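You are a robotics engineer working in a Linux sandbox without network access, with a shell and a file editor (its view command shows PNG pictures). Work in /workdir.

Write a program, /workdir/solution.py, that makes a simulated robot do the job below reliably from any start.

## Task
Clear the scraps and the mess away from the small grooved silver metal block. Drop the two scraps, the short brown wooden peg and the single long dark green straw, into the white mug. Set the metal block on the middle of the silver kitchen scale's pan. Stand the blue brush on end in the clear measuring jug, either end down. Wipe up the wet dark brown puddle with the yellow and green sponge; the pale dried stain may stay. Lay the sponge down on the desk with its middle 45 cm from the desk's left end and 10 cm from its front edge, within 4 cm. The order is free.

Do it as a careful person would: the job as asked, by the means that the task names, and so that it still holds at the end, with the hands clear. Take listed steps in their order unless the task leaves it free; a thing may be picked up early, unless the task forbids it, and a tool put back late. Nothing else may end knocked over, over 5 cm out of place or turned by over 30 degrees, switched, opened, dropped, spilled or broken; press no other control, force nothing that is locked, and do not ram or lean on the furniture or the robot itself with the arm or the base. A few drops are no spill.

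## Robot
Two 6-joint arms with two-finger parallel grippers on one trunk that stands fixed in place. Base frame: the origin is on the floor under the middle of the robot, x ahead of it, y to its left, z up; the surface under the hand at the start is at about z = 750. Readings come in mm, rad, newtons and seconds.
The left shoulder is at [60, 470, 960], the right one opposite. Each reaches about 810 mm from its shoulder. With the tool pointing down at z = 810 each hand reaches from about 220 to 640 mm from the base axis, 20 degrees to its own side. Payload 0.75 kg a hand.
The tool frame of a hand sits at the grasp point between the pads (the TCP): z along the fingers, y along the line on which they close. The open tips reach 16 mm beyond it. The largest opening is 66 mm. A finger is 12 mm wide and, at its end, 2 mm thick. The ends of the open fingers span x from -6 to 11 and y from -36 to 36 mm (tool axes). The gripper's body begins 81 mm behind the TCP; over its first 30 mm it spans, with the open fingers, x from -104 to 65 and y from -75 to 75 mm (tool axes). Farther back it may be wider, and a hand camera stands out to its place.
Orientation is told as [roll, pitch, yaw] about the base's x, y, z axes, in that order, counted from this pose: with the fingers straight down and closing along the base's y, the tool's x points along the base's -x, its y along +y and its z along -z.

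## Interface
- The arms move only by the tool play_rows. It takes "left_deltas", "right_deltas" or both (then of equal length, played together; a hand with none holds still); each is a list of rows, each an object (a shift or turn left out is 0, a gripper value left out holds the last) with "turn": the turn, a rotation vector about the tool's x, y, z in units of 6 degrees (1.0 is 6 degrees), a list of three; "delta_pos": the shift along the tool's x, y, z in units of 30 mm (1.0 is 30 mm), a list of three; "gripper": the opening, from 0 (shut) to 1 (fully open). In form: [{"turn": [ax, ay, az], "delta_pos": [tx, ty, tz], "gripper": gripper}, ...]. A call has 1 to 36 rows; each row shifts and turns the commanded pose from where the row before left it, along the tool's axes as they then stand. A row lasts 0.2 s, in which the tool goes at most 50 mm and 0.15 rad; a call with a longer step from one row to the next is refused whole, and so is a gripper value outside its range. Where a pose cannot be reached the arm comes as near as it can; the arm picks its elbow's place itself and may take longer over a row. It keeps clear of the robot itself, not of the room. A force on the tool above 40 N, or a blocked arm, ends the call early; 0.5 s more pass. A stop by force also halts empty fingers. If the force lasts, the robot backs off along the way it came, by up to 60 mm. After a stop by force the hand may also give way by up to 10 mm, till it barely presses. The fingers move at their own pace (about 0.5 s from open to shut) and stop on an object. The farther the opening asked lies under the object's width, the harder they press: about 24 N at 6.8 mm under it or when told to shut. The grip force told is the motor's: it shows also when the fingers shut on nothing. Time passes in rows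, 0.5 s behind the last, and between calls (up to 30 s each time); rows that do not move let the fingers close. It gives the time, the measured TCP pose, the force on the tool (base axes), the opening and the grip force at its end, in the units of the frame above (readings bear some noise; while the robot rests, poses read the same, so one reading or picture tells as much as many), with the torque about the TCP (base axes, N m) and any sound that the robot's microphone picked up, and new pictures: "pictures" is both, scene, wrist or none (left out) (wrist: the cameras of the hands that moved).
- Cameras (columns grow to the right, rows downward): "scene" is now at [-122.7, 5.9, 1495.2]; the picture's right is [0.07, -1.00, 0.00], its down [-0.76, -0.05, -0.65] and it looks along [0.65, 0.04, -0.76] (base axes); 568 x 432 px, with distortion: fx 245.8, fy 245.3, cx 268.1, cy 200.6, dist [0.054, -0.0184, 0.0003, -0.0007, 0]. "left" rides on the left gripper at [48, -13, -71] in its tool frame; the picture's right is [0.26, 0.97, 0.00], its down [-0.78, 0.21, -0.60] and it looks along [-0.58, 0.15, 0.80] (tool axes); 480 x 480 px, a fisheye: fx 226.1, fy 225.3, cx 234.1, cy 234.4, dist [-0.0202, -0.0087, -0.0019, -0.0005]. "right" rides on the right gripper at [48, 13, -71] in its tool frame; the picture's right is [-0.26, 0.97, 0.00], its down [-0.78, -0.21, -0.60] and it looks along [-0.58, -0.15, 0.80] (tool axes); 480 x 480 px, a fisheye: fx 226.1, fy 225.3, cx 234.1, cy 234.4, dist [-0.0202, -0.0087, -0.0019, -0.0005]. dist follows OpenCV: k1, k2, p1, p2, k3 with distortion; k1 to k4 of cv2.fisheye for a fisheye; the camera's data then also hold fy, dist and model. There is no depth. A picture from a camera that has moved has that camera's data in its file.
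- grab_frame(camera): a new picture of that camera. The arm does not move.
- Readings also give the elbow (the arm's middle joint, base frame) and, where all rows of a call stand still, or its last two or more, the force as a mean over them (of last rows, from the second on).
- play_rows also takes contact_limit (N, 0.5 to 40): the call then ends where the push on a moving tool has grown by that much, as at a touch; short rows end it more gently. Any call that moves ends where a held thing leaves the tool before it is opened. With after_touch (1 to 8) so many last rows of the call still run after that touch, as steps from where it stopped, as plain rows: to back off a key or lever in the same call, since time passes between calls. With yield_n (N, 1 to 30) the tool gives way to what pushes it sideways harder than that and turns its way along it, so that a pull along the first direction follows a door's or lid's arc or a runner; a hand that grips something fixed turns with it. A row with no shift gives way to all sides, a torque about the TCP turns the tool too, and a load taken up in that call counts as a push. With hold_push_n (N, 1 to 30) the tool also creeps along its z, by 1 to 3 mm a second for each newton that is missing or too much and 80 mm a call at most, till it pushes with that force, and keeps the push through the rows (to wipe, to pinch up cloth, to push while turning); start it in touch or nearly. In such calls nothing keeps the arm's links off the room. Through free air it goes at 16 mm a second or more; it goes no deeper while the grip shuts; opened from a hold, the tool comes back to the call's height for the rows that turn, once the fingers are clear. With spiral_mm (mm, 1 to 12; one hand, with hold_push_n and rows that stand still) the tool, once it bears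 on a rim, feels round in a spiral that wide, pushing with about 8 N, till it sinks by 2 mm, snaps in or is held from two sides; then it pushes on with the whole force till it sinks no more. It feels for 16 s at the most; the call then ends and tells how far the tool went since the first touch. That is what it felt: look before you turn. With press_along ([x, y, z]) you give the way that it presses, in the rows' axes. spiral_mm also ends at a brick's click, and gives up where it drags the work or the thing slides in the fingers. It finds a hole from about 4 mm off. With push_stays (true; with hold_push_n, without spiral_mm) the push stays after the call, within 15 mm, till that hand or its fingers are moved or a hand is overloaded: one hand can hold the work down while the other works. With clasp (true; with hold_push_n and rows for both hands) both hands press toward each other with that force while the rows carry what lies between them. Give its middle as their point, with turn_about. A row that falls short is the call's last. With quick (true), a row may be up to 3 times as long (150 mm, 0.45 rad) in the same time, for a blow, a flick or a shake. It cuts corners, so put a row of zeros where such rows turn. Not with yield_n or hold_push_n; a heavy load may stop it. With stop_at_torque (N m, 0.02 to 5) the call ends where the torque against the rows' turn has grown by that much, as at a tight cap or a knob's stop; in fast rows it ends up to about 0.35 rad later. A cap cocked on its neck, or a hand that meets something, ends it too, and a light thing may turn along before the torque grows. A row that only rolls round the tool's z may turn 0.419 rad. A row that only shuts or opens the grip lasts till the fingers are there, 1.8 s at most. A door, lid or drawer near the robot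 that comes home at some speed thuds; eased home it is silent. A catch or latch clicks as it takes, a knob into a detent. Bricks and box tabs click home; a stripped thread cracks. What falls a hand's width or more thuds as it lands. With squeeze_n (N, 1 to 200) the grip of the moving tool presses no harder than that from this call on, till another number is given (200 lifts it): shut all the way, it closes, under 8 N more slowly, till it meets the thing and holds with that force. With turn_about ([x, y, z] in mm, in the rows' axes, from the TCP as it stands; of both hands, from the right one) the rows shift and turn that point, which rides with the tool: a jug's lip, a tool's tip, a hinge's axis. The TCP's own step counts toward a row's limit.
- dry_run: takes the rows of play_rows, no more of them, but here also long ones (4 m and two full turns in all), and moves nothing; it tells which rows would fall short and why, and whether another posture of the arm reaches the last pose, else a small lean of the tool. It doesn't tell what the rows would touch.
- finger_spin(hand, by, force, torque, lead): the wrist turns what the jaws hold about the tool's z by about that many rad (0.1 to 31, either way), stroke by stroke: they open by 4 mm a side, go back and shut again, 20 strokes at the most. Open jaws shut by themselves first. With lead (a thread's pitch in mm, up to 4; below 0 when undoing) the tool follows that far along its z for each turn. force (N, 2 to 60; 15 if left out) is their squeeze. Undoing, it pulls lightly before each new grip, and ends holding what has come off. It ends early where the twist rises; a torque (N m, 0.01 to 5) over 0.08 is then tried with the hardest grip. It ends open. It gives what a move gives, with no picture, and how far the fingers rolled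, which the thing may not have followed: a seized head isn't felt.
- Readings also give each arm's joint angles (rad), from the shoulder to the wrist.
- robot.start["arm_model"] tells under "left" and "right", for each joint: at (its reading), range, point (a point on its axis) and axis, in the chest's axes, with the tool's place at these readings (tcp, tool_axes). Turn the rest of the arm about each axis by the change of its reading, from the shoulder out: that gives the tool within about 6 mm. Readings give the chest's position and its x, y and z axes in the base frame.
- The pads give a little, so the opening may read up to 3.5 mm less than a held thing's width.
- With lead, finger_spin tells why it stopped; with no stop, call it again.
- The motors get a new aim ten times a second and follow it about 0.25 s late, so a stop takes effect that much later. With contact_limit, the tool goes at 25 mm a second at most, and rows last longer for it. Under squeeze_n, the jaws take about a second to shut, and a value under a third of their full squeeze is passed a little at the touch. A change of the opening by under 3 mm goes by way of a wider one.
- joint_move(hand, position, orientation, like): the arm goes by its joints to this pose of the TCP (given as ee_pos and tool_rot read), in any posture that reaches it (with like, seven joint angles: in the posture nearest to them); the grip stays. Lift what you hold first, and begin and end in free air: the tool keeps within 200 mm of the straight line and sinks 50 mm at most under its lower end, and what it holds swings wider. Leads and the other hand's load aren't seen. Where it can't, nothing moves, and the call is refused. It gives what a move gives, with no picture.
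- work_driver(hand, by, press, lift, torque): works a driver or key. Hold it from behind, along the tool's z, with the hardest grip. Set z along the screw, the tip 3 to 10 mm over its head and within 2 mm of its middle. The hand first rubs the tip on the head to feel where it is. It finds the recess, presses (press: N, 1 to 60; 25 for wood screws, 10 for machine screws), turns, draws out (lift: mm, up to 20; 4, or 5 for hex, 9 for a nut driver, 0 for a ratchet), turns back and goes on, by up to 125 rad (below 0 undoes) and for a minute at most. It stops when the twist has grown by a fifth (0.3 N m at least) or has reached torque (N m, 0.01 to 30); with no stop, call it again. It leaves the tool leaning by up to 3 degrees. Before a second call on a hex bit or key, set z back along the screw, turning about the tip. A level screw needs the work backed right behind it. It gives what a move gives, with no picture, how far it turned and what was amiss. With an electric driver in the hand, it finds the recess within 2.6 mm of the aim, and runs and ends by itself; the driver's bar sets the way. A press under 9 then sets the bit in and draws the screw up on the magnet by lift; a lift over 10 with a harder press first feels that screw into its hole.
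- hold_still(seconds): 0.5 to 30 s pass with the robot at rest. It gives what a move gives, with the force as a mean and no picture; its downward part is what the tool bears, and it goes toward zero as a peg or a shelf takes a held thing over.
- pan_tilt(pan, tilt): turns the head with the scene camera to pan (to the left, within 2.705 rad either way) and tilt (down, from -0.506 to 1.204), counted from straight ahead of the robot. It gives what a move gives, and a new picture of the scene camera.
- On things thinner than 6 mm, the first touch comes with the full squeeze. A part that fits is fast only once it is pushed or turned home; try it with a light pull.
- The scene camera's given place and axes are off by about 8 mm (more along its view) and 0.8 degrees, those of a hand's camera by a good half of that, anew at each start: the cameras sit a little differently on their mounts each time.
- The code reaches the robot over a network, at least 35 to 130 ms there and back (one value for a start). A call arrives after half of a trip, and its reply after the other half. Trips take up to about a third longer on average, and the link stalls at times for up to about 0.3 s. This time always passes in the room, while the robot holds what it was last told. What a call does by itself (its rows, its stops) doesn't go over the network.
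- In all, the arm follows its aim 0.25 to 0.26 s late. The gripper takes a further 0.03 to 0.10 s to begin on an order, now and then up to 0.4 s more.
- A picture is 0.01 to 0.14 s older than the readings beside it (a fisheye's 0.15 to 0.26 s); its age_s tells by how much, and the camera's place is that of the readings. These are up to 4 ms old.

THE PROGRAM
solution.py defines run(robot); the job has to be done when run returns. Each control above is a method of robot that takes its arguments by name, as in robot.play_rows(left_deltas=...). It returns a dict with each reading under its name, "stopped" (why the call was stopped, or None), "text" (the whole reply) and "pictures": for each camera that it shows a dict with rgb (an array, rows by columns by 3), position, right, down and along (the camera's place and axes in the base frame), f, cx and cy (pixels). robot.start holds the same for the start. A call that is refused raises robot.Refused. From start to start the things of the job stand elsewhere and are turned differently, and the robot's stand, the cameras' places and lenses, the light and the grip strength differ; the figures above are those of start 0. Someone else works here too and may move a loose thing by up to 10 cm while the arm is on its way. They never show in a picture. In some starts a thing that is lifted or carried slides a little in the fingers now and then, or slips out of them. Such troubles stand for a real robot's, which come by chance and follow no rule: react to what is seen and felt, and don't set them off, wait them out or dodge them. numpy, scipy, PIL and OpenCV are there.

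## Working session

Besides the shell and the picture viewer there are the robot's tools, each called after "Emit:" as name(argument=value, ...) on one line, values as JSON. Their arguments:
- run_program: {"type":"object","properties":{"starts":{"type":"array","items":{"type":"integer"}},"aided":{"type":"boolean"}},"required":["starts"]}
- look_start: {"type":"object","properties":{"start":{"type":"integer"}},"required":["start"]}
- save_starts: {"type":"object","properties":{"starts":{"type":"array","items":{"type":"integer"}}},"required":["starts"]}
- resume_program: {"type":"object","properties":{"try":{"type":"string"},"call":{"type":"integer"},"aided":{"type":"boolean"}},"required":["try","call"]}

Start 0 reads:
t: 0.0
left_ee_pos: [324.1, 264.4, 1081.9]
left_tool_rot: [0.005, 0.009, -0.002]
left_wrist_force: [-0.4, -0.5, 0.6]
left_moment: [0.01, -0.02, 0.01]
left_grip_width: 65.9
left_grip_force: 0.0
left_joint angles: [0.661, -0.073, 0.0, 1.585, 0.002, 1.642, 0.658]
left_elbow: [90.1, 447.0, 1264.1]
right_ee_pos: [300.4, -470.3, 1158.0]
right_tool_rot: [0.0, 0.007, 0.002]
right_wrist_force: [0.4, 0.2, 0.7]
right_moment: [-0.04, -0.03, -0.02]
right_grip_width: 65.9
right_grip_force: 0.1
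right_joint angles: [-0.002, -0.335, 0.0, 1.585, 0.0, 1.901, -0.003]
right_elbow: [17.1, -470.0, 1263.0]
chest position: [0.1, -0.0, 959.9]
chest axes: [[1.0, 0.0, 0.0], [0.0, 1.0, 0.0], [0.0, 0.0, 1.0]]
head pan, tilt: [0.07, 0.86]
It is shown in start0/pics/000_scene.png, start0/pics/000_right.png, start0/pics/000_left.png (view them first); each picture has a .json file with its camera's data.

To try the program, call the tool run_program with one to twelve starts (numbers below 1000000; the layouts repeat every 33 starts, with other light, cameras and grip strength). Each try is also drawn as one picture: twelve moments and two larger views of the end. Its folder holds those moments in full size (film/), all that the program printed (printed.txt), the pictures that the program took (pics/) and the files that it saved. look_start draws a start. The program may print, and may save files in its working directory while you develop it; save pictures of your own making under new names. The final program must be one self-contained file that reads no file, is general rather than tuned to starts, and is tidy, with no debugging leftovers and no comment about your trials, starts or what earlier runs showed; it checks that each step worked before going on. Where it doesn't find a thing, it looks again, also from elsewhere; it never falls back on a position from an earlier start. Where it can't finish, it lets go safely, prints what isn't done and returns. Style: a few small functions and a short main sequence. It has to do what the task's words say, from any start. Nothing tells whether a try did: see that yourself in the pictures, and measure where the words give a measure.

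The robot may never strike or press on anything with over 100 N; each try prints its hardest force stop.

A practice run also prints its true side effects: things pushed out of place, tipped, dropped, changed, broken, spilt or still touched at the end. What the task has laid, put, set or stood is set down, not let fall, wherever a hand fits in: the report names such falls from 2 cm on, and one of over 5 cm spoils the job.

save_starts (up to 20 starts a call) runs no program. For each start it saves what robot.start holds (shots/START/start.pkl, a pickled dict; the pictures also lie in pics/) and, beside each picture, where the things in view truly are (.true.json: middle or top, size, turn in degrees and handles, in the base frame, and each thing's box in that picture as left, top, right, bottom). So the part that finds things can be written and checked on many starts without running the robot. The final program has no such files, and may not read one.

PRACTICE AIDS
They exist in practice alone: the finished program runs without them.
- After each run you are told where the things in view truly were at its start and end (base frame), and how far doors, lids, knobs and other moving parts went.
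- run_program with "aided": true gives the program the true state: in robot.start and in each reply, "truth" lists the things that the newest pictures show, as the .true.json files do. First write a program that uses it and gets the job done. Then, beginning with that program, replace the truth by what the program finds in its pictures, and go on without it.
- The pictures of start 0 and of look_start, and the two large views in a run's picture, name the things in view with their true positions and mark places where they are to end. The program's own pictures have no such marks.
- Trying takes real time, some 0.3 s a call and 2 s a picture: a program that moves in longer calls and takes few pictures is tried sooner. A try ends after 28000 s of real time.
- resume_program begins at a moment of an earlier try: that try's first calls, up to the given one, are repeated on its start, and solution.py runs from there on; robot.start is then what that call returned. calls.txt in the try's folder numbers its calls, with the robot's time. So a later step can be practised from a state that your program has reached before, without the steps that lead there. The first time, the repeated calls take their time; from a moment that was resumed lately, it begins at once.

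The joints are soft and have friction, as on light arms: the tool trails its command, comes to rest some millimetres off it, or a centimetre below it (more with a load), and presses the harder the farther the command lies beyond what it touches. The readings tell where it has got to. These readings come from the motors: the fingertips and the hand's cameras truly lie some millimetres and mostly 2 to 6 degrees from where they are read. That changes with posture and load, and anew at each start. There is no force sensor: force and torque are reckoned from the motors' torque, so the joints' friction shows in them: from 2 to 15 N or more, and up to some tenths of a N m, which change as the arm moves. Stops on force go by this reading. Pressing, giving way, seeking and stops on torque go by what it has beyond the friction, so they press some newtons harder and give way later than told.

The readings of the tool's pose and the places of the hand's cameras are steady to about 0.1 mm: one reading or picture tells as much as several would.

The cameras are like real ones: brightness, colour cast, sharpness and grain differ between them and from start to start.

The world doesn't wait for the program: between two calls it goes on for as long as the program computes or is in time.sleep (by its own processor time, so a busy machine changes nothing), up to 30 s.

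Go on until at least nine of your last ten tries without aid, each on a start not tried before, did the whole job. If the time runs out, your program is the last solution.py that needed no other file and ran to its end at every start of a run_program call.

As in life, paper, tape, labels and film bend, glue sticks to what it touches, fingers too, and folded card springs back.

```bash
cd /workdir && ls -laR . | head -50 && cat start0/pics/*.json && nproc && free -g && python3 -c "import cv2, numpy, scipy, sys; print(cv2.__version__, numpy.__version__, scipy.__version__, sys.version)"
```

```text
.:
total 16
drwxr-xr-x  4 agent agent 4096 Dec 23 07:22 .
drwxr-xr-x 22 root  root  4096 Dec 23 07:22 ..
drwxr-xr-x  2 agent agent 4096 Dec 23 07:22 pics
drwxr-xr-x  3 agent agent 4096 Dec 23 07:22 start0

./pics:
total 8
drwxr-xr-x 2 agent agent 4096 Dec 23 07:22 .
drwxr-xr-x 4 agent agent 4096 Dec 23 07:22 ..

./start0:
total 12
drwxr-xr-x 3 agent agent 4096 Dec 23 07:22 .
drwxr-xr-x 4 agent agent 4096 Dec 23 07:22 ..
drwxr-xr-x 2 agent agent 4096 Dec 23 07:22 pics

./start0/pics:
total 960
drwxr-xr-x 2 agent agent   4096 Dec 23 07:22 .
drwxr-xr-x 3 agent agent   4096 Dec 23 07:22 ..
-rw-r--r-- 1 agent agent    273 Jan  1  1970 000_left.json
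-rw-r--r-- 1 agent agent 285108 Jan  1  1970 000_left.png
-rw-r--r-- 1 agent agent    277 Jan  1  1970 000_right.json
-rw-r--r-- 1 agent agent 322679 Jan  1  1970 000_right.png
-rw-r--r-- 1 agent agent    271 Jan  1  1970 000_scene.json
-rw-r--r-- 1 agent agent 349887 Jan  1  1970 000_scene.png
{"position": [276.3, 249.8, 1152.9], "right": [-0.2547, 0.967, 0.0078], "down": [0.7816, 0.2012, 0.5904], "along": [0.5694, 0.1565, -0.807], "f": 226.1, "cx": 234.1, "cy": 234.4, "fy": 225.3, "dist": [-0.0202, -0.0087, -0.0019, -0.0005], "model": "fisheye", "age_s": 0.179}{"position": [253.5, -457.6, 1228.4], "right": [0.2543, 0.9671, -0.0025], "down": [0.7805, -0.2037, 0.5909], "along": [0.571, -0.1522, -0.8067], "f": 226.1, "cx": 234.1, "cy": 234.4, "fy": 225.3, "dist": [-0.0202, -0.0087, -0.0019, -0.0005], "model": "fisheye", "age_s": 0.251}{"position": [-122.7, 5.9, 1495.2], "right": [0.069, -0.9976, 0.0], "down": [-0.7559, -0.0523, -0.6526], "along": [0.6511, 0.045, -0.7577], "f": 245.8, "cx": 268.1, "cy": 200.6, "fy": 245.3, "dist": [0.054, -0.0184, 0.0003, -0.0007, 0], "model": "radial", "age_s": 0.033}2
               total        used        free      shared  buff/cache   available
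Mem:               3           0           3           0           0           3
Swap:              0           0           0
4.12.0 2.3.5 1.16.1 3.13.15 (main, Aug  5 2026, 12:25:43) [GCC 15.3.0]
```

View /workdir/start0/pics/000_scene.png

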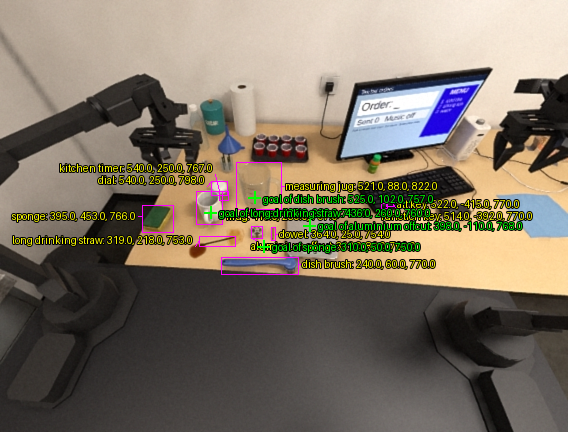

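View /workdir/start0/pics/000_right.png

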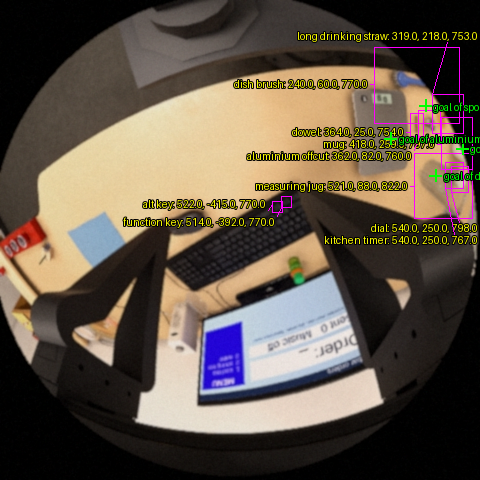

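View /workdir/start0/pics/000_left.png

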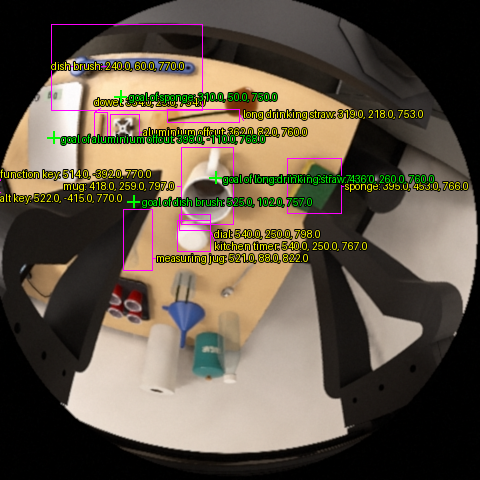

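Emit:
save_starts(starts=[0,1,2,3,4,5,6,7,8,9,10,11,12,13,14,15,16,17,18,19])

```text
shots/0: start.pkl, pics/000_scene.true.json, pics/000_right.true.json, pics/000_left.true.json
shots/1: start.pkl, pics/000_scene.true.json, pics/000_right.true.json, pics/000_left.true.json
shots/2: start.pkl, pics/000_scene.true.json, pics/000_right.true.json, pics/000_left.true.json
shots/3: start.pkl, pics/000_scene.true.json, pics/000_right.true.json, pics/000_left.true.json
shots/4: start.pkl, pics/000_scene.true.json, pics/000_right.true.json, pics/000_left.true.json
shots/5: start.pkl, pics/000_scene.true.json, pics/000_right.true.json, pics/000_left.true.json
shots/6: start.pkl, pics/000_scene.true.json, pics/000_right.true.json, pics/000_left.true.json
shots/7: start.pkl, pics/000_scene.true.json, pics/000_right.true.json, pics/000_left.true.json
shots/8: start.pkl, pics/000_scene.true.json, pics/000_right.true.json, pics/000_left.true.json
shots/9: start.pkl, pics/000_scene.true.json, pics/000_right.true.json, pics/000_left.true.json
shots/10: start.pkl, pics/000_scene.true.json, pics/000_right.true.json, pics/000_left.true.json
shots/11: start.pkl, pics/000_scene.true.json, pics/000_right.true.json, pics/000_left.true.json
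shots/12: start.pkl, pics/000_scene.true.json, pics/000_right.true.json, pics/000_left.true.json
shots/13: start.pkl, pics/000_scene.true.json, pics/000_right.true.json, pics/000_left.true.json
shots/14: start.pkl, pics/000_scene.true.json, pics/000_right.true.json, pics/000_left.true.json
shots/15: start.pkl, pics/000_scene.true.json, pics/000_right.true.json, pics/000_left.true.json
shots/16: start.pkl, pics/000_scene.true.json, pics/000_right.true.json, pics/000_left.true.json
shots/17: start.pkl, pics/000_scene.true.json, pics/000_right.true.json, pics/000_left.true.json
shots/18: start.pkl, pics/000_scene.true.json, pics/000_right.true.json, pics/000_left.true.json
shots/19: start.pkl, pics/000_scene.true.json, pics/000_right.true.json, pics/000_left.true.json
```

```bash
cd /workdir && ls -R shots/0 && cat shots/0/pics/000_scene.true.json && echo && python3 -c "
import pickle
d=pickle.load(open('shots/0/start.pkl','rb'))
for k,v in d.items():
    if k=='pictures':
        for c,p in v.items(): print(c,{a:(b if a!='rgb' else b.shape) for a,b in p.items()})
    else: print(k,':',v)
"
```

```text
shots/0:
pics
start.pkl

shots/0/pics:
000_left.json
000_left.png
000_left.true.json
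000_right.json
000_right.png
000_right.true.json
000_scene.json
000_scene.png
000_scene.true.json
{"time_s": 0.0, "things": [{"name": "dowel", "centre": [364.0, 25.0, 754.0], "size": [9.0, 9.0, 49.0], "yaw": -90.0, "tilt": 90, "foot_top_z": [749.0, 760.0], "box": [271, 227, 275, 240]}, {"name": "mug", "centre": [418.0, 259.0, 797.0], "size": [116.0, 78.0, 95.0], "yaw": -177.0, "tilt": 0, "foot_top_z": [750.0, 845.0], "handles": [[365.0, 256.0, 805.0]], "box": [196, 191, 222, 224]}, {"name": "long drinking straw", "centre": [319.0, 218.0, 753.0], "size": [6.0, 6.0, 123.0], "yaw": 20.0, "tilt": 90, "foot_top_z": [749.0, 757.0], "box": [199, 236, 235, 246]}, {"name": "aluminium offcut", "centre": [362.0, 82.0, 760.0], "size": [38.0, 38.0, 20.0], "yaw": 8.0, "tilt": 0, "foot_top_z": [750.0, 770.0], "box": [251, 226, 262, 238]}, {"name": "kitchen scale pan", "top": [398.0, -110.0, 768.0], "size": [146.0, 140.0], "yaw": -90.0}, {"name": "dish brush", "centre": [240.0, 60.0, 770.0], "size": [250.0, 50.0, 39.0], "yaw": -90.0, "tilt": 0, "foot_top_z": [750.0, 789.0], "handles": [[239.0, 125.0, 763.0]], "box": [221, 257, 298, 274]}, {"name": "measuring jug", "centre": [521.0, 88.0, 822.0], "size": [173.0, 120.0, 145.0], "yaw": -107.0, "tilt": 0, "foot_top_z": [750.0, 895.0], "handles": [[497.0, 11.0, 830.0]], "box": [236, 162, 281, 209]}, {"name": "sponge", "centre": [395.0, 453.0, 766.0], "corners": [[443.0, 477.0, 753.0], [354.0, 488.0, 753.0], [347.0, 429.0, 767.0], [436.0, 418.0, 779.0]], "top_z": 782.0, "box": [142, 205, 173, 232]}, {"name": "desk front strip", "top": [340.0, -450.0, 750.0], "size": [1120.0, 240.0], "yaw": -90.0}, {"name": "dial", "centre": [540.0, 250.0, 798.0], "moves": "turns", "axis": [0.0, 0.0, -1.0], "pivot": [540.0, 250.0, 789.0], "now": 0.0, "shut_open":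 [0.0, 355.0], "box": [211, 181, 227, 195]}, {"name": "kitchen timer", "centre": [540.0, 250.0, 767.0], "size": [62.0, 62.0, 34.0], "yaw": -90.0, "tilt": 0, "foot_top_z": [750.0, 784.0], "box": [219, 191, 228, 200]}, {"name": "function key", "centre": [514.0, -392.0, 770.0], "handles": [[514.0, -392.0, 772.0]], "moves": "slides", "axis": [0.0, 0.0, -1.0], "now": -0.0, "shut_open": [0.0, 3.0], "box": [381, 203, 387, 208]}, {"name": "alt key", "centre": [522.0, -415.0, 770.0], "handles": [[522.0, -415.0, 772.0]], "moves": "slides", "axis": [0.0, 0.0, -1.0], "now": -0.0, "shut_open": [0.0, 3.0], "box": [386, 201, 393, 206]}]}
stopped : None
text : t: 0.0
left_ee_pos: [324.1, 264.4, 1081.9]
left_tool_rot: [0.005, 0.009, -0.002]
left_wrist_force: [-0.4, -0.5, 0.6]
left_moment: [0.01, -0.02, 0.01]
left_grip_width: 65.9
left_grip_force: 0.0
left_joint angles: [0.661, -0.073, 0.0, 1.585, 0.002, 1.642, 0.658]
left_elbow: [90.1, 447.0, 1264.1]
right_ee_pos: [300.4, -470.3, 1158.0]
right_tool_rot: [0.0, 0.007, 0.002]
right_wrist_force: [0.4, 0.2, 0.7]
right_moment: [-0.04, -0.03, -0.02]
right_grip_width: 65.9
right_grip_force: 0.1
right_joint angles: [-0.002, -0.335, 0.0, 1.585, 0.0, 1.901, -0.003]
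right_elbow: [17.1, -470.0, 1263.0]
chest position: [0.1, -0.0, 959.9]
chest axes: [[1.0, 0.0, 0.0], [0.0, 1.0, 0.0], [0.0, 0.0, 1.0]]
head pan, tilt: [0.07, 0.86]
t : 0.0
left_ee_pos : [324.1, 264.4, 1081.9]
left_tool_rot : [0.005, 0.009, -0.002]
left_wrist_force : [-0.4, -0.5, 0.6]
left_moment : [0.01, -0.02, 0.01]
left_grip_width : 65.9
left_grip_force : 0.0
left_joint angles : [0.661, -0.073, 0.0, 1.585, 0.002, 1.642, 0.658]
left_elbow : [90.1, 447.0, 1264.1]
right_ee_pos : [300.4, -470.3, 1158.0]
right_tool_rot : [0.0, 0.007, 0.002]
right_wrist_force : [0.4, 0.2, 0.7]
right_moment : [-0.04, -0.03, -0.02]
right_grip_width : 65.9
right_grip_force : 0.1
right_joint angles : [-0.002, -0.335, 0.0, 1.585, 0.0, 1.901, -0.003]
right_elbow : [17.1, -470.0, 1263.0]
chest position : [0.1, -0.0, 959.9]
chest axes : [[1.0, 0.0, 0.0], [0.0, 1.0, 0.0], [0.0, 0.0, 1.0]]
head pan, tilt : [0.07, 0.86]
scene {'position': array([-122.7,    5.9, 1495.2]), 'right': array([ 0.069 , -0.9976,  0.    ]), 'down': array([-0.7559, -0.0523, -0.6526]), 'along': array([ 0.6511,  0.045 , -0.7577]), 'f': 245.8, 'cx': 268.1, 'cy': 200.6, 'fy': 245.3, 'dist': array([ 0.054 , -0.0184,  0.0003, -0.0007,  0.    ]), 'model': 'radial', 'age_s': 0.033, 'rgb': (432, 568, 3)}
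right {'position': array([ 253.5, -457.6, 1228.4]), 'right': array([ 0.2543,  0.9671, -0.0025]), 'down': array([ 0.7805, -0.2037,  0.5909]), 'along': array([ 0.571 , -0.1522, -0.8067]), 'f': 226.1, 'cx': 234.1, 'cy': 234.4, 'fy': 225.3, 'dist': array([-0.0202, -0.0087, -0.0019, -0.0005]), 'model': 'fisheye', 'age_s': 0.251, 'rgb': (480, 480, 3)}
left {'position': array([ 276.3,  249.8, 1152.9]), 'right': array([-0.2547,  0.967 ,  0.0078]), 'down': array([0.7816, 0.2012, 0.5904]), 'along': array([ 0.5694,  0.1565, -0.807 ]), 'f': 226.1, 'cx': 234.1, 'cy': 234.4, 'fy': 225.3, 'dist': array([-0.0202, -0.0087, -0.0019, -0.0005]), 'model': 'fisheye', 'age_s': 0.179, 'rgb': (480, 480, 3)}
arm_model : {'left': {'at': [0.66078, -0.07348, 0.0, 1.58406, 0.00192, 1.64201, 0.65869], 'range': [[-3.05433, 3.05433], [-1.81514, 1.22173], [0.0, 0.0], [0.03491, 3.10669], [-3.05433, 3.05433], [-1.8326, 2.19911], [-3.05433, 3.05433]], 'point': [[60.0, 470.0, -48.0], [60.0, 470.0, 0.0], [60.0, 470.0, 0.0], [89.5, 447.1, 303.6], [247.1, 324.5, 315.6], [326.0, 263.3, 321.6], [324.9, 263.8, 216.8]], 'axis': [[0.0, 0.0, -1.0], [0.6137, 0.7896, 0.0], [0.0, 0.0, 0.0], [0.6137, 0.7896, 0.0], [-0.7881, 0.6126, -0.0601], [0.6138, 0.7895, -0.0018], [0.0099, -0.0054, 0.9999]], 'slides': [False, False, False, False, False, False, False], 'tcp': [324.1, 264.4, 121.9], 'tool_axes': [[-1.0, 0.0014, 0.0091], [0.0014, 1.0, 0.0053], [-0.0091, 0.0054, -0.9999]]}, 'right': {'at': [-0.00122, -0.33545, 0.0, 1.58476, -0.00052, 1.90031, -0.00384], 'range': [[-3.05433, 3.05433], [-1.81514, 1.22173], [0.0, 0.0], [0.03491, 3.10669], [-3.05433, 3.05433], [-1.8326, 2.19911], [-3.05433, 3.05433]], 'point': [[60.0, -470.0, -48.1], [60.0, -470.0, 0.0], [60.0, -470.0, 0.0], [17.5, -469.9, 302.9], [207.2, -470.2, 366.1], [302.1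, -470.3, 397.7], [301.3, -470.4, 293.0]], 'axis': [[0.0, 0.0, 1.0], [0.0012, 1.0, 0.0], [0.0, 0.0, 0.0], [0.0012, 1.0, 0.0], [0.9487, -0.0012, 0.316], [0.0014, 1.0, -0.0005], [-0.0079, -0.0005, -1.0]], 'slides': [False, False, False, False, False, False, False], 'tcp': [300.6, -470.4, 198.0], 'tool_axes': [[-1.0, -0.0017, 0.0071], [-0.0017, 1.0, -0.0005], [-0.0071, -0.0005, -1.0]]}}
```

Emit:
save_starts(starts=[20,21,22,23,24,25,26,27,28,29,30,31,32])

```text
shots/20: start.pkl, pics/000_scene.true.json, pics/000_right.true.json, pics/000_left.true.json
shots/21: start.pkl, pics/000_scene.true.json, pics/000_right.true.json, pics/000_left.true.json
shots/22: start.pkl, pics/000_scene.true.json, pics/000_right.true.json, pics/000_left.true.json
shots/23: start.pkl, pics/000_scene.true.json, pics/000_right.true.json, pics/000_left.true.json
shots/24: start.pkl, pics/000_scene.true.json, pics/000_right.true.json, pics/000_left.true.json
shots/25: start.pkl, pics/000_scene.true.json, pics/000_right.true.json, pics/000_left.true.json
shots/26: start.pkl, pics/000_scene.true.json, pics/000_right.true.json, pics/000_left.true.json
shots/27: start.pkl, pics/000_scene.true.json, pics/000_right.true.json, pics/000_left.true.json
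shots/28: start.pkl, pics/000_scene.true.json, pics/000_right.true.json, pics/000_left.true.json
shots/29: start.pkl, pics/000_scene.true.json, pics/000_right.true.json, pics/000_left.true.json
shots/30: start.pkl, pics/000_scene.true.json, pics/000_right.true.json, pics/000_left.true.json
shots/31: start.pkl, pics/000_scene.true.json, pics/000_right.true.json, pics/000_left.true.json
shots/32: start.pkl, pics/000_scene.true.json, pics/000_right.true.json, pics/000_left.true.json
```

```bash
cd /workdir && mkdir -p dev view && cat > dev/montage.py <<'E'
import sys,cv2,numpy as np
def montage(files,cols,out,crop=None,scale=1,labels=None):
    ims=[]
    for i,f in enumerate(files):
        im=cv2.imread(f) if isinstance(f,str) else f
        if crop: im=im[crop[1]:crop[3],crop[0]:crop[2]]
        im=cv2.resize(im,None,fx=scale,fy=scale,interpolation=cv2.INTER_CUBIC)
        if labels: cv2.putText(im,str(labels[i]),(4,16),0,0.55,(0,255,255),2)
        ims.append(im)
    while len(ims)%cols: ims.append(np.zeros_like(ims[0]))
    cv2.imwrite(out,np.vstack([np.hstack(ims[i:i+cols]) for i in range(0,len(ims),cols)]))
E
python3 -c "
import sys; sys.path.insert(0,'dev')
from montage import *
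montage([f'shots/{i}/pics/000_scene.png' for i in range(9)],3,'view/m0.png',labels=list(range(9)))
montage([f'shots/0/pics/000_scene.png'],1,'view/m1.png',crop=(110,70,400,300),scale=4)
"
```

```text
(no output)
```

View /workdir/view/m0.png

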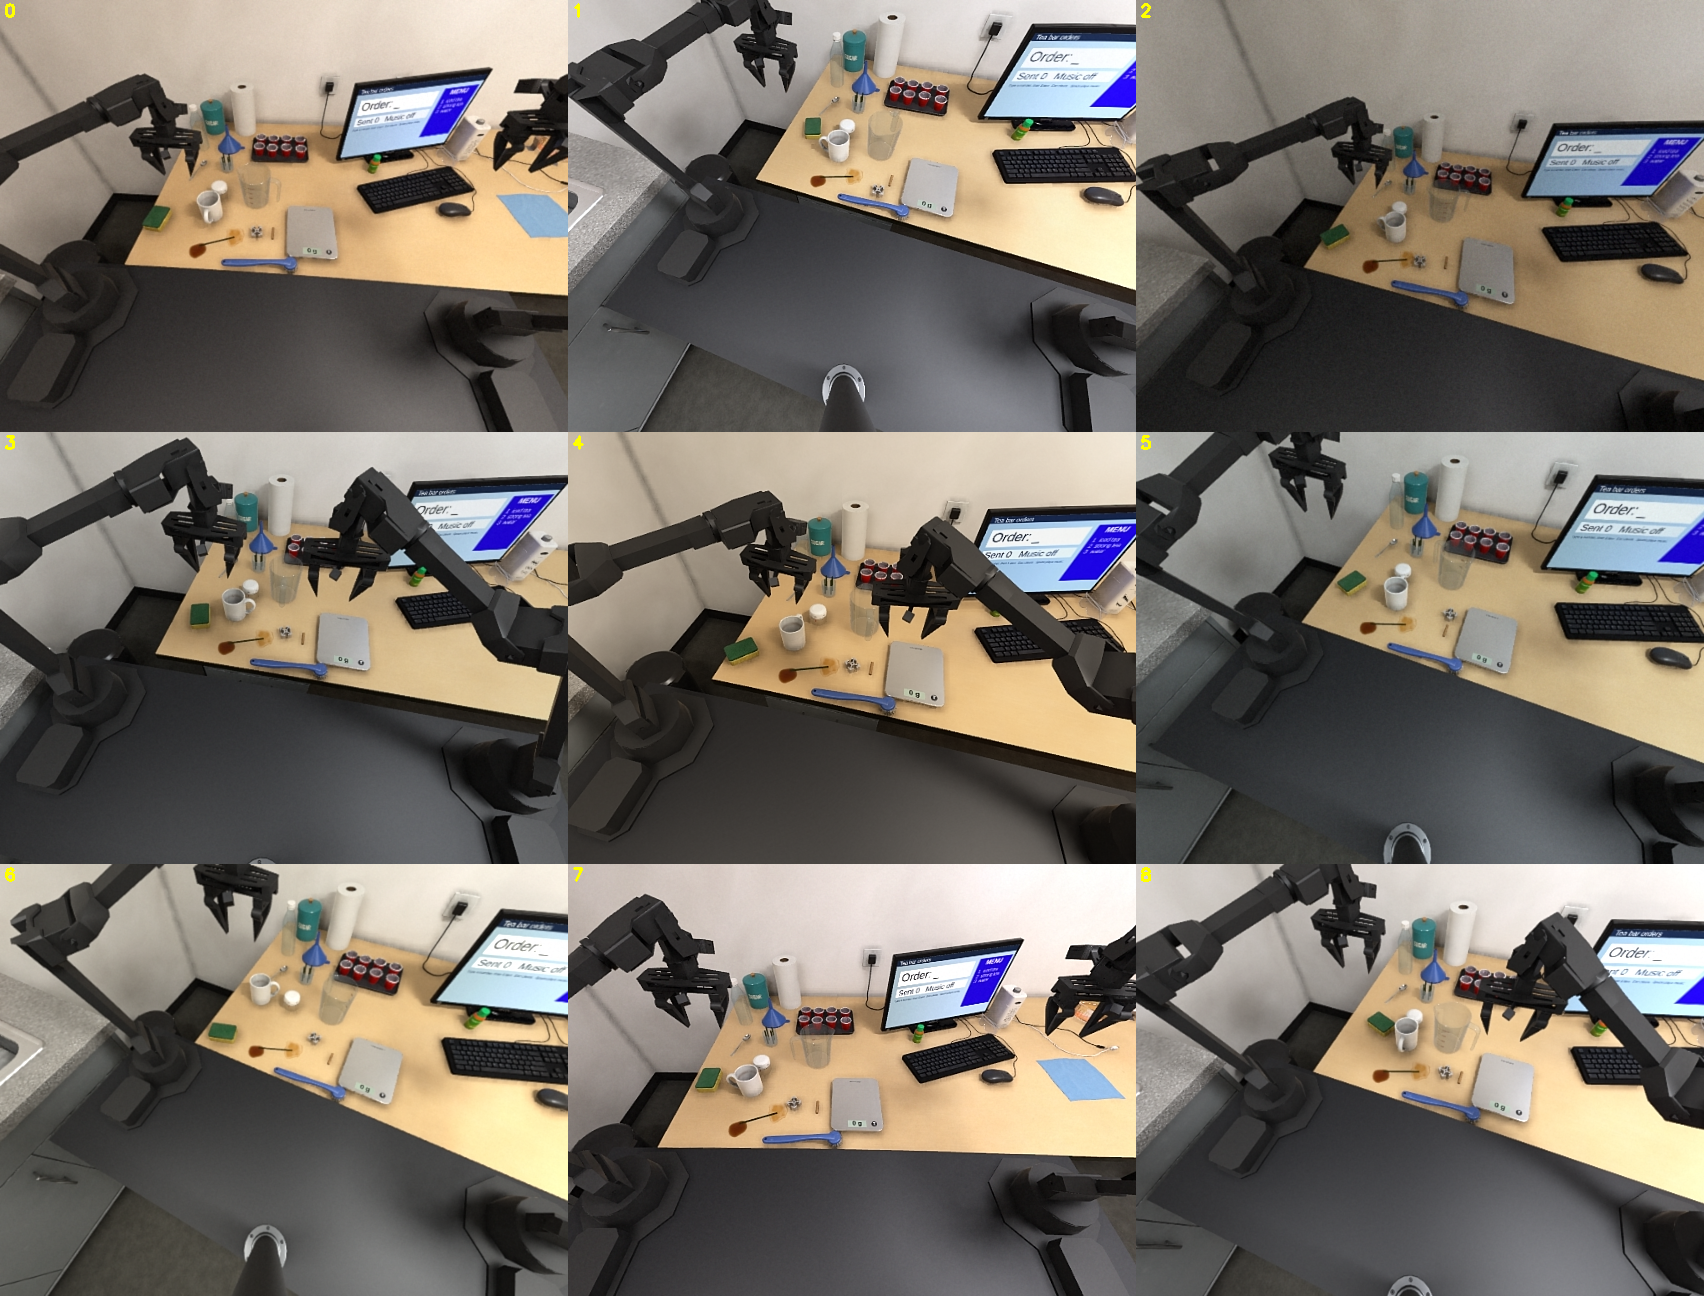

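View /workdir/view/m1.png

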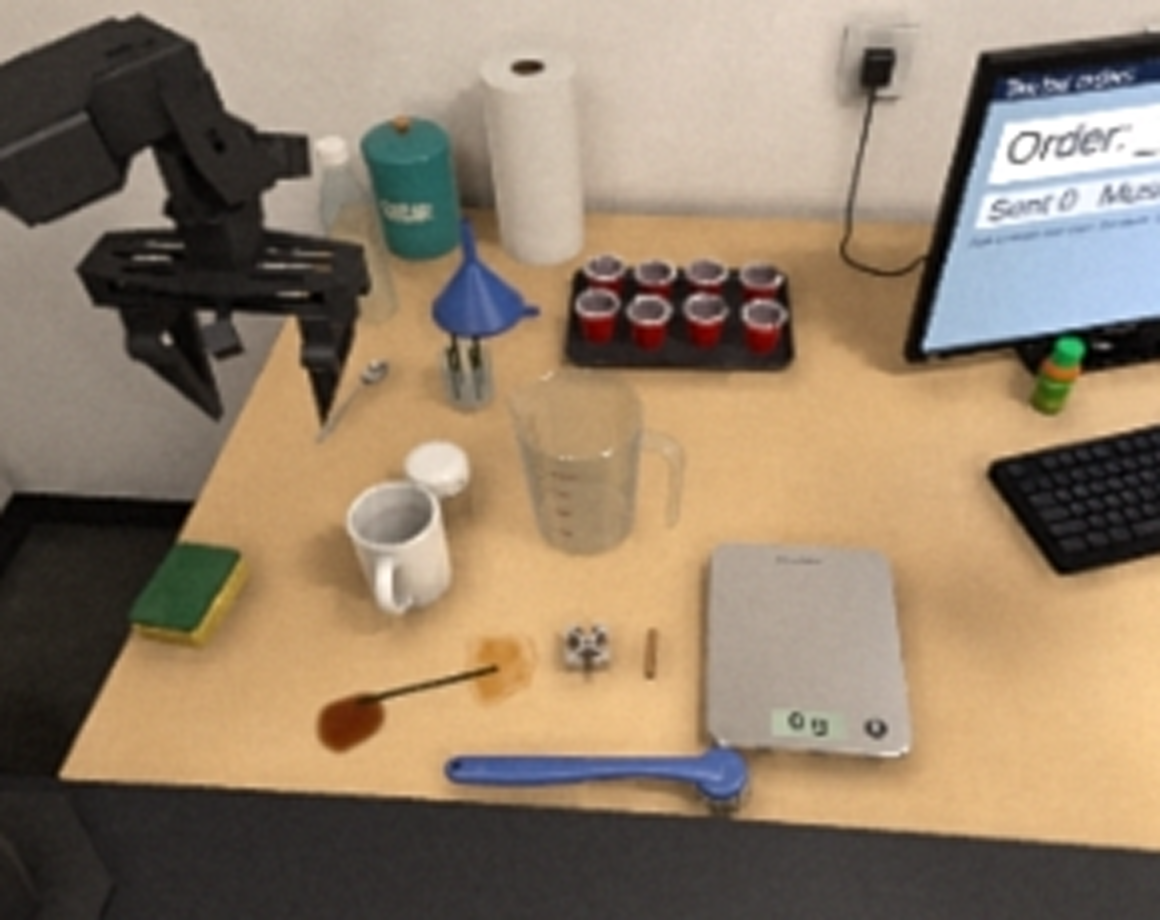

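```bash
cd /workdir && python3 -c "
import json,pickle
names={'dowel':'peg','mug':'mug','long drinking straw':'straw','aluminium offcut':'blk','kitchen scale pan':'pan','dish brush':'brush','measuring jug':'jug','sponge':'spg','desk front strip':'desk'}
allnames=set()
for i in range(33):
    T={}
    for c in ['scene','left','right']:
        for t in json.load(open(f'shots/{i}/pics/000_{c}.true.json'))['things']: T[t['name']]=t
    allnames|=set(T)
    s=f'{i:2d} '
    for n,k in names.items():
        t=T.get(n)
        if not t: s+=f'{k}:- '; continue
        c=t.get('centre',t.get('top'))
        s+=f\"{k}:{c[0]:.0f},{c[1]:.0f}\"+(f\"/{t['yaw']:.0f} \" if 'yaw' in t else ' ')
    print(s, T['desk front strip']['top'][2] if 'desk front strip' in T else '')
print(allnames)
"
```

```text
 0 peg:364,25/-90 mug:418,259/-177 straw:319,218/20 blk:362,82/8 pan:398,-110/-90 brush:240,60/-90 jug:521,88/-107 spg:395,453 desk:340,-450/-90  750.0
 1 peg:414,25/-90 mug:471,264/95 straw:369,218/20 blk:352,58/8 pan:448,-110/-90 brush:290,60/-90 jug:558,94/-15 spg:565,389 desk:390,-450/-90  750.0
 2 peg:364,25/-90 mug:436,251/84 straw:319,218/20 blk:340,113/97 pan:398,-110/-90 brush:240,60/-90 jug:598,67/-79 spg:356,450 desk:340,-450/-90  750.0
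 3 peg:414,-25/-90 mug:484,216/-85 straw:369,168/20 blk:425,39/-160 pan:448,-160/-90 brush:290,10/-90 jug:603,72/-177 spg:437,352 desk:390,-500/-90  750.0
 4 peg:414,25/-90 mug:480,299/-3 straw:369,218/20 blk:408,86/-51 pan:448,-110/-90 brush:290,60/-90 jug:583,73/-165 spg:377,451 desk:390,-450/-90  750.0
 5 peg:364,75/-90 mug:437,277/-2 straw:319,268/20 blk:432,79/53 pan:398,-60/-90 brush:240,110/-90 jug:608,135/62 spg:436,465 desk:340,-400/-90  750.0
 6 peg:364,25/-90 mug:531,363/-63 straw:319,218/20 blk:419,106/75 pan:398,-110/-90 brush:240,60/-90 jug:573,95/32 spg:292,420 desk:340,-450/-90  750.0
 7 peg:364,75/-90 mug:440,338/90 straw:319,268/20 blk:374,156/-36 pan:398,-60/-90 brush:240,110/-90 jug:595,103/104 spg:472,483 desk:340,-400/-90  750.0
 8 peg:364,25/-90 mug:425,244/-177 straw:319,218/20 blk:363,77/-146 pan:398,-110/-90 brush:240,60/-90 jug:493,91/-106 spg:488,364 desk:340,-450/-90  750.0
 9 peg:364,25/-90 mug:428,266/1 straw:319,218/20 blk:428,27/71 pan:398,-110/-90 brush:240,60/-90 jug:560,104/175 spg:300,458 desk:340,-450/-90  750.0
10 peg:414,25/-90 mug:472,235/13 straw:369,218/20 blk:405,95/-45 pan:448,-110/-90 brush:290,60/-90 jug:553,67/6 spg:417,425 desk:390,-450/-90  750.0
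11 peg:364,25/-90 mug:401,260/-92 straw:319,218/20 blk:314,120/65 pan:398,-110/-90 brush:240,60/-90 jug:528,86/149 spg:514,393 desk:340,-450/-90  750.0
12 peg:364,-25/-90 mug:505,297/-164 straw:319,168/20 blk:370,53/39 pan:398,-160/-90 brush:240,10/-90 jug:524,65/177 spg:333,397 desk:340,-500/-90  750.0
13 peg:364,-25/-90 mug:431,220/-88 straw:319,168/20 blk:397,52/115 pan:398,-160/-90 brush:240,10/-90 jug:584,66/93 spg:424,388 desk:340,-500/-90  750.0
14 peg:364,75/-90 mug:426,277/36 straw:319,268/20 blk:359,155/41 pan:398,-60/-90 brush:240,110/-90 jug:607,106/108 spg:319,449 desk:340,-400/-90  750.0
15 peg:414,25/-90 mug:476,307/171 straw:369,218/20 blk:432,85/-174 pan:448,-110/-90 brush:290,60/-90 jug:574,89/-77 spg:393,423 desk:390,-450/-90  750.0
16 peg:364,75/-90 mug:419,350/-5 straw:319,268/20 blk:407,132/-147 pan:398,-60/-90 brush:240,110/-90 jug:533,150/75 spg:424,510 desk:340,-400/-90  750.0
17 peg:364,25/-90 mug:428,281/101 straw:319,218/20 blk:314,116/-93 pan:398,-110/-90 brush:240,60/-90 jug:540,99/-139 spg:385,461 desk:340,-450/-90  750.0
18 peg:364,25/-90 mug:429,237/-132 straw:319,218/20 blk:373,110/67 pan:398,-110/-90 brush:240,60/-90 jug:586,79/-177 spg:301,420 desk:340,-450/-90  750.0
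19 peg:364,75/-90 mug:424,315/10 straw:319,268/20 blk:346,164/52 pan:398,-60/-90 brush:240,110/-90 jug:506,129/176 spg:419,457 desk:340,-400/-90  750.0
20 peg:364,25/-90 mug:490,361/92 straw:319,218/20 blk:351,99/138 pan:398,-110/-90 brush:240,60/-90 jug:527,102/143 spg:299,404 desk:340,-450/-90  750.0
21 peg:364,75/-90 mug:440,338/90 straw:319,268/20 blk:299,124/-177 pan:398,-60/-90 brush:240,110/-90 jug:527,130/167 spg:432,467 desk:340,-400/-90  750.0
22 peg:364,75/-90 mug:446,315/-101 straw:319,268/20 blk:368,159/-31 pan:398,-60/-90 brush:240,110/-90 jug:528,150/-3 spg:454,433 desk:340,-400/-90  750.0
23 peg:414,75/-90 mug:490,338/90 straw:369,268/20 blk:375,150/126 pan:448,-60/-90 brush:290,110/-90 jug:622,152/70 spg:358,465 desk:390,-400/-90  750.0
24 peg:364,25/-90 mug:460,369/93 straw:319,218/20 blk:367,114/68 pan:398,-110/-90 brush:240,60/-90 jug:539,98/-167 spg:333,429 desk:340,-450/-90  750.0
25 peg:364,25/-90 mug:430,314/168 straw:319,218/20 blk:307,76/46 pan:398,-110/-90 brush:240,60/-90 jug:522,101/-17 spg:359,453 desk:340,-450/-90  750.0
26 peg:364,75/-90 mug:433,218/-180 straw:319,268/20 blk:304,98/74 pan:398,-60/-90 brush:240,110/-90 jug:601,162/-11 spg:478,464 desk:340,-400/-90  750.0
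27 peg:364,-25/-90 mug:440,271/-72 straw:319,168/20 blk:305,-33/5 pan:398,-160/-90 brush:240,10/-90 jug:548,37/10 spg:505,396 desk:340,-500/-90  750.0
28 peg:364,25/-90 mug:422,255/4 straw:319,218/20 blk:328,67/9 pan:398,-110/-90 brush:240,60/-90 jug:473,102/-98 spg:486,450 desk:340,-450/-90  750.0
29 peg:364,25/-90 mug:482,354/-14 straw:319,218/20 blk:308,85/-146 pan:398,-110/-90 brush:240,60/-90 jug:505,89/170 spg:326,452 desk:340,-450/-90  750.0
30 peg:364,75/-90 mug:419,307/9 straw:319,268/20 blk:307,151/-70 pan:398,-60/-90 brush:240,110/-90 jug:607,182/175 spg:278,442 desk:340,-400/-90  750.0
31 peg:364,75/-90 mug:430,299/63 straw:319,268/20 blk:301,112/-97 pan:398,-60/-90 brush:240,110/-90 jug:593,87/-92 spg:475,448 desk:340,-400/-90  750.0
32 peg:364,25/-90 mug:411,269/-92 straw:319,218/20 blk:302,102/99 pan:398,-110/-90 brush:240,60/-90 jug:525,94/-2 spg:281,406 desk:340,-450/-90  750.0
{'alt key', 'long drinking straw', 'measuring jug', 'kitchen timer', 'dial', 'short stirring straw', 'desk front strip', 'dish brush', 'straw pot', 'kitchen scale tare button', 'sponge', 'dowel', 'aluminium offcut', 'mug', 'kitchen scale pan', 'function key', 'control key', 'kitchen scale', 'lid', 'teaspoon'}
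```

```bash
cd /workdir && cat > dev/geo.py <<'E'
import numpy as np, cv2, json, pickle
def project(cam,P):
    P=np.asarray(P,float)
    d=P-np.asarray(cam['position'],float)
    x=d@np.asarray(cam['right']);y=d@np.asarray(cam['down']);z=d@np.asarray(cam['along'])
    k=cam['dist']
    if cam['model']=='fisheye':
        r=np.hypot(x,y)+1e-9; th=np.arctan2(r,z)
        td=th*(1+k[0]*th**2+k[1]*th**4+k[2]*th**6+k[3]*th**8)
        u,v=td*x/r,td*y/r
    else:
        a,b=x/z,y/z; r2=a*a+b*b
        g=1+k[0]*r2+k[1]*r2**2+k[4]*r2**3
        u=a*g+2*k[2]*a*b+k[3]*(r2+2*a*a); v=b*g+k[2]*(r2+2*b*b)+2*k[3]*a*b
    return np.stack([cam['cx']+cam['f']*u,cam['cy']+cam['fy']*v],-1)
def topview(cam,z=750,x=(180,720),y=(-300,620),res=1.0):
    xs=np.arange(x[1],x[0],-res); ys=np.arange(y[1],y[0],-res)
    X,Y=np.meshgrid(xs,ys,indexing='ij')
    uv=project(cam,np.stack([X,Y,np.full_like(X,z)],-1)).astype(np.float32)
    return cv2.remap(cam['rgb'],uv[...,0],uv[...,1],cv2.INTER_CUBIC)
def load(i):
    return pickle.load(open(f'/workdir/shots/{i}/start.pkl','rb'))
def truth(i):
    T={}
    for c in ['scene','left','right']:
        for t in json.load(open(f'/workdir/shots/{i}/pics/000_{c}.true.json'))['things']: T[t['name']]=t
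    return T
E
python3 -c "
import sys; sys.path.insert(0,'dev')
from montage import *
from geo import *
for k in range(3):
    ids=list(range(k*12,min(33,k*12+12)))
    montage([topview(load(i)['pictures']['scene'],res=1.5)[...,::-1].copy() for i in ids],3,f'view/t{k}.png',labels=ids)
for i in (1,3,12,27):
    for n,t in truth(i).items():
        if i==1 or n in('sponge','kitchen scale','kitchen scale tare button','lid','teaspoon','straw pot','short stirring straw'): print(i,t)
"
```

```text
1 {'name': 'dowel', 'centre': [414.0, 25.0, 754.0], 'size': [9.0, 9.0, 49.0], 'yaw': -90.0, 'tilt': 90, 'foot_top_z': [749.0, 760.0], 'box': [417, 119, 431, 143]}
1 {'name': 'mug', 'centre': [471.0, 264.0, 797.0], 'size': [116.0, 78.0, 95.0], 'yaw': 95.0, 'tilt': 0, 'foot_top_z': [750.0, 845.0], 'handles': [[466.0, 317.0, 805.0]], 'box': [449, 129, 472, 168]}
1 {'name': 'long drinking straw', 'centre': [369.0, 218.0, 753.0], 'size': [6.0, 6.0, 123.0], 'yaw': 20.0, 'tilt': 90, 'foot_top_z': [749.0, 757.0], 'box': [441, 105, 464, 135]}
1 {'name': 'aluminium offcut', 'centre': [352.0, 58.0, 760.0], 'size': [38.0, 38.0, 20.0], 'yaw': 8.0, 'tilt': 0, 'foot_top_z': [750.0, 770.0], 'box': [418, 95, 444, 126]}
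1 {'name': 'kitchen scale pan', 'top': [448.0, -110.0, 768.0], 'size': [146.0, 140.0], 'yaw': -90.0}
1 {'name': 'dish brush', 'centre': [290.0, 60.0, 770.0], 'size': [250.0, 50.0, 39.0], 'yaw': -90.0, 'tilt': 0, 'foot_top_z': [750.0, 789.0], 'handles': [[289.0, 125.0, 763.0]], 'box': [382, 51, 462, 129]}
1 {'name': 'measuring jug', 'centre': [558.0, 94.0, 822.0], 'size': [173.0, 120.0, 145.0], 'yaw': -15.0, 'tilt': 0, 'foot_top_z': [750.0, 895.0], 'handles': [[636.0, 74.0, 830.0]], 'box': [421, 149, 477, 214]}
1 {'name': 'sponge', 'centre': [565.0, 389.0, 766.0], 'corners': [[617.0, 376.0, 753.0], [597.0, 433.0, 767.0], [513.0, 402.0, 779.0], [533.0, 345.0, 753.0]], 'top_z': 782.0, 'box': [468, 166, 475, 185]}
1 {'name': 'desk front strip', 'top': [390.0, -450.0, 750.0], 'size': [1120.0, 240.0], 'yaw': -90.0}
1 {'name': 'dial', 'centre': [590.0, 250.0, 798.0], 'moves': 'turns', 'axis': [0.0, 0.0, -1.0], 'pivot': [590.0, 250.0, 789.0], 'now': 0.0, 'shut_open': [0.0, 355.0], 'box': [456, 171, 472, 195]}
1 {'name': 'kitchen timer', 'centre': [590.0, 250.0, 767.0], 'size': [62.0, 62.0, 34.0], 'yaw': -90.0, 'tilt': 0, 'foot_top_z': [750.0, 784.0], 'box': [451, 166, 467, 192]}
3 {'name': 'sponge', 'centre': [437.0, 352.0, 766.0], 'corners': [[489.0, 337.0, 753.0], [471.0, 394.0, 767.0], [385.0, 367.0, 779.0], [403.0, 310.0, 753.0]], 'top_z': 782.0, 'box': [400, 132, 435, 188]}
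3 {'name': 'kitchen scale tare button', 'centre': [344.0, -215.0, 769.0], 'handles': [[344.0, -215.0, 771.0]], 'moves': 'slides', 'axis': [0.0, 0.0, -1.0], 'now': -0.0, 'shut_open': [0.0, 2.0], 'box': [166, 167, 175, 176]}
3 {'name': 'kitchen scale', 'centre': [430.0, -160.0, 759.0], 'size': [170.0, 220.0, 18.0], 'yaw': -90.0, 'tilt': 0, 'foot_top_z': [750.0, 768.0], 'box': [154, 142, 258, 247]}
12 {'name': 'sponge', 'centre': [333.0, 397.0, 766.0], 'corners': [[384.0, 415.0, 753.0], [336.0, 451.0, 767.0], [282.0, 379.0, 779.0], [330.0, 343.0, 753.0]], 'top_z': 782.0, 'box': [406, 98, 457, 161]}
12 {'name': 'kitchen scale', 'centre': [380.0, -160.0, 759.0], 'size': [170.0, 220.0, 18.0], 'yaw': -90.0, 'tilt': 0, 'foot_top_z': [750.0, 768.0], 'box': [133, 130, 250, 249]}
12 {'name': 'kitchen scale tare button', 'centre': [294.0, -215.0, 769.0], 'handles': [[294.0, -215.0, 771.0]], 'moves': 'slides', 'axis': [0.0, 0.0, -1.0], 'now': -0.0, 'shut_open': [0.0, 2.0], 'box': [146, 159, 157, 169]}
27 {'name': 'sponge', 'centre': [505.0, 396.0, 766.0], 'corners': [[554.0, 374.0, 767.0], [544.0, 433.0, 753.0], [456.0, 418.0, 753.0], [466.0, 359.0, 753.0]], 'top_z': 782.0, 'box': [429, 170, 449, 206]}
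27 {'name': 'kitchen scale tare button', 'centre': [294.0, -215.0, 769.0], 'handles': [[294.0, -215.0, 771.0]], 'moves': 'slides', 'axis': [0.0, 0.0, -1.0], 'now': -0.0, 'shut_open': [0.0, 2.0], 'box': [159, 161, 169, 172]}
27 {'name': 'kitchen scale', 'centre': [380.0, -160.0, 759.0], 'size': [170.0, 220.0, 18.0], 'yaw': -90.0, 'tilt': 0, 'foot_top_z': [750.0, 768.0], 'box': [147, 132, 264, 252]}
```

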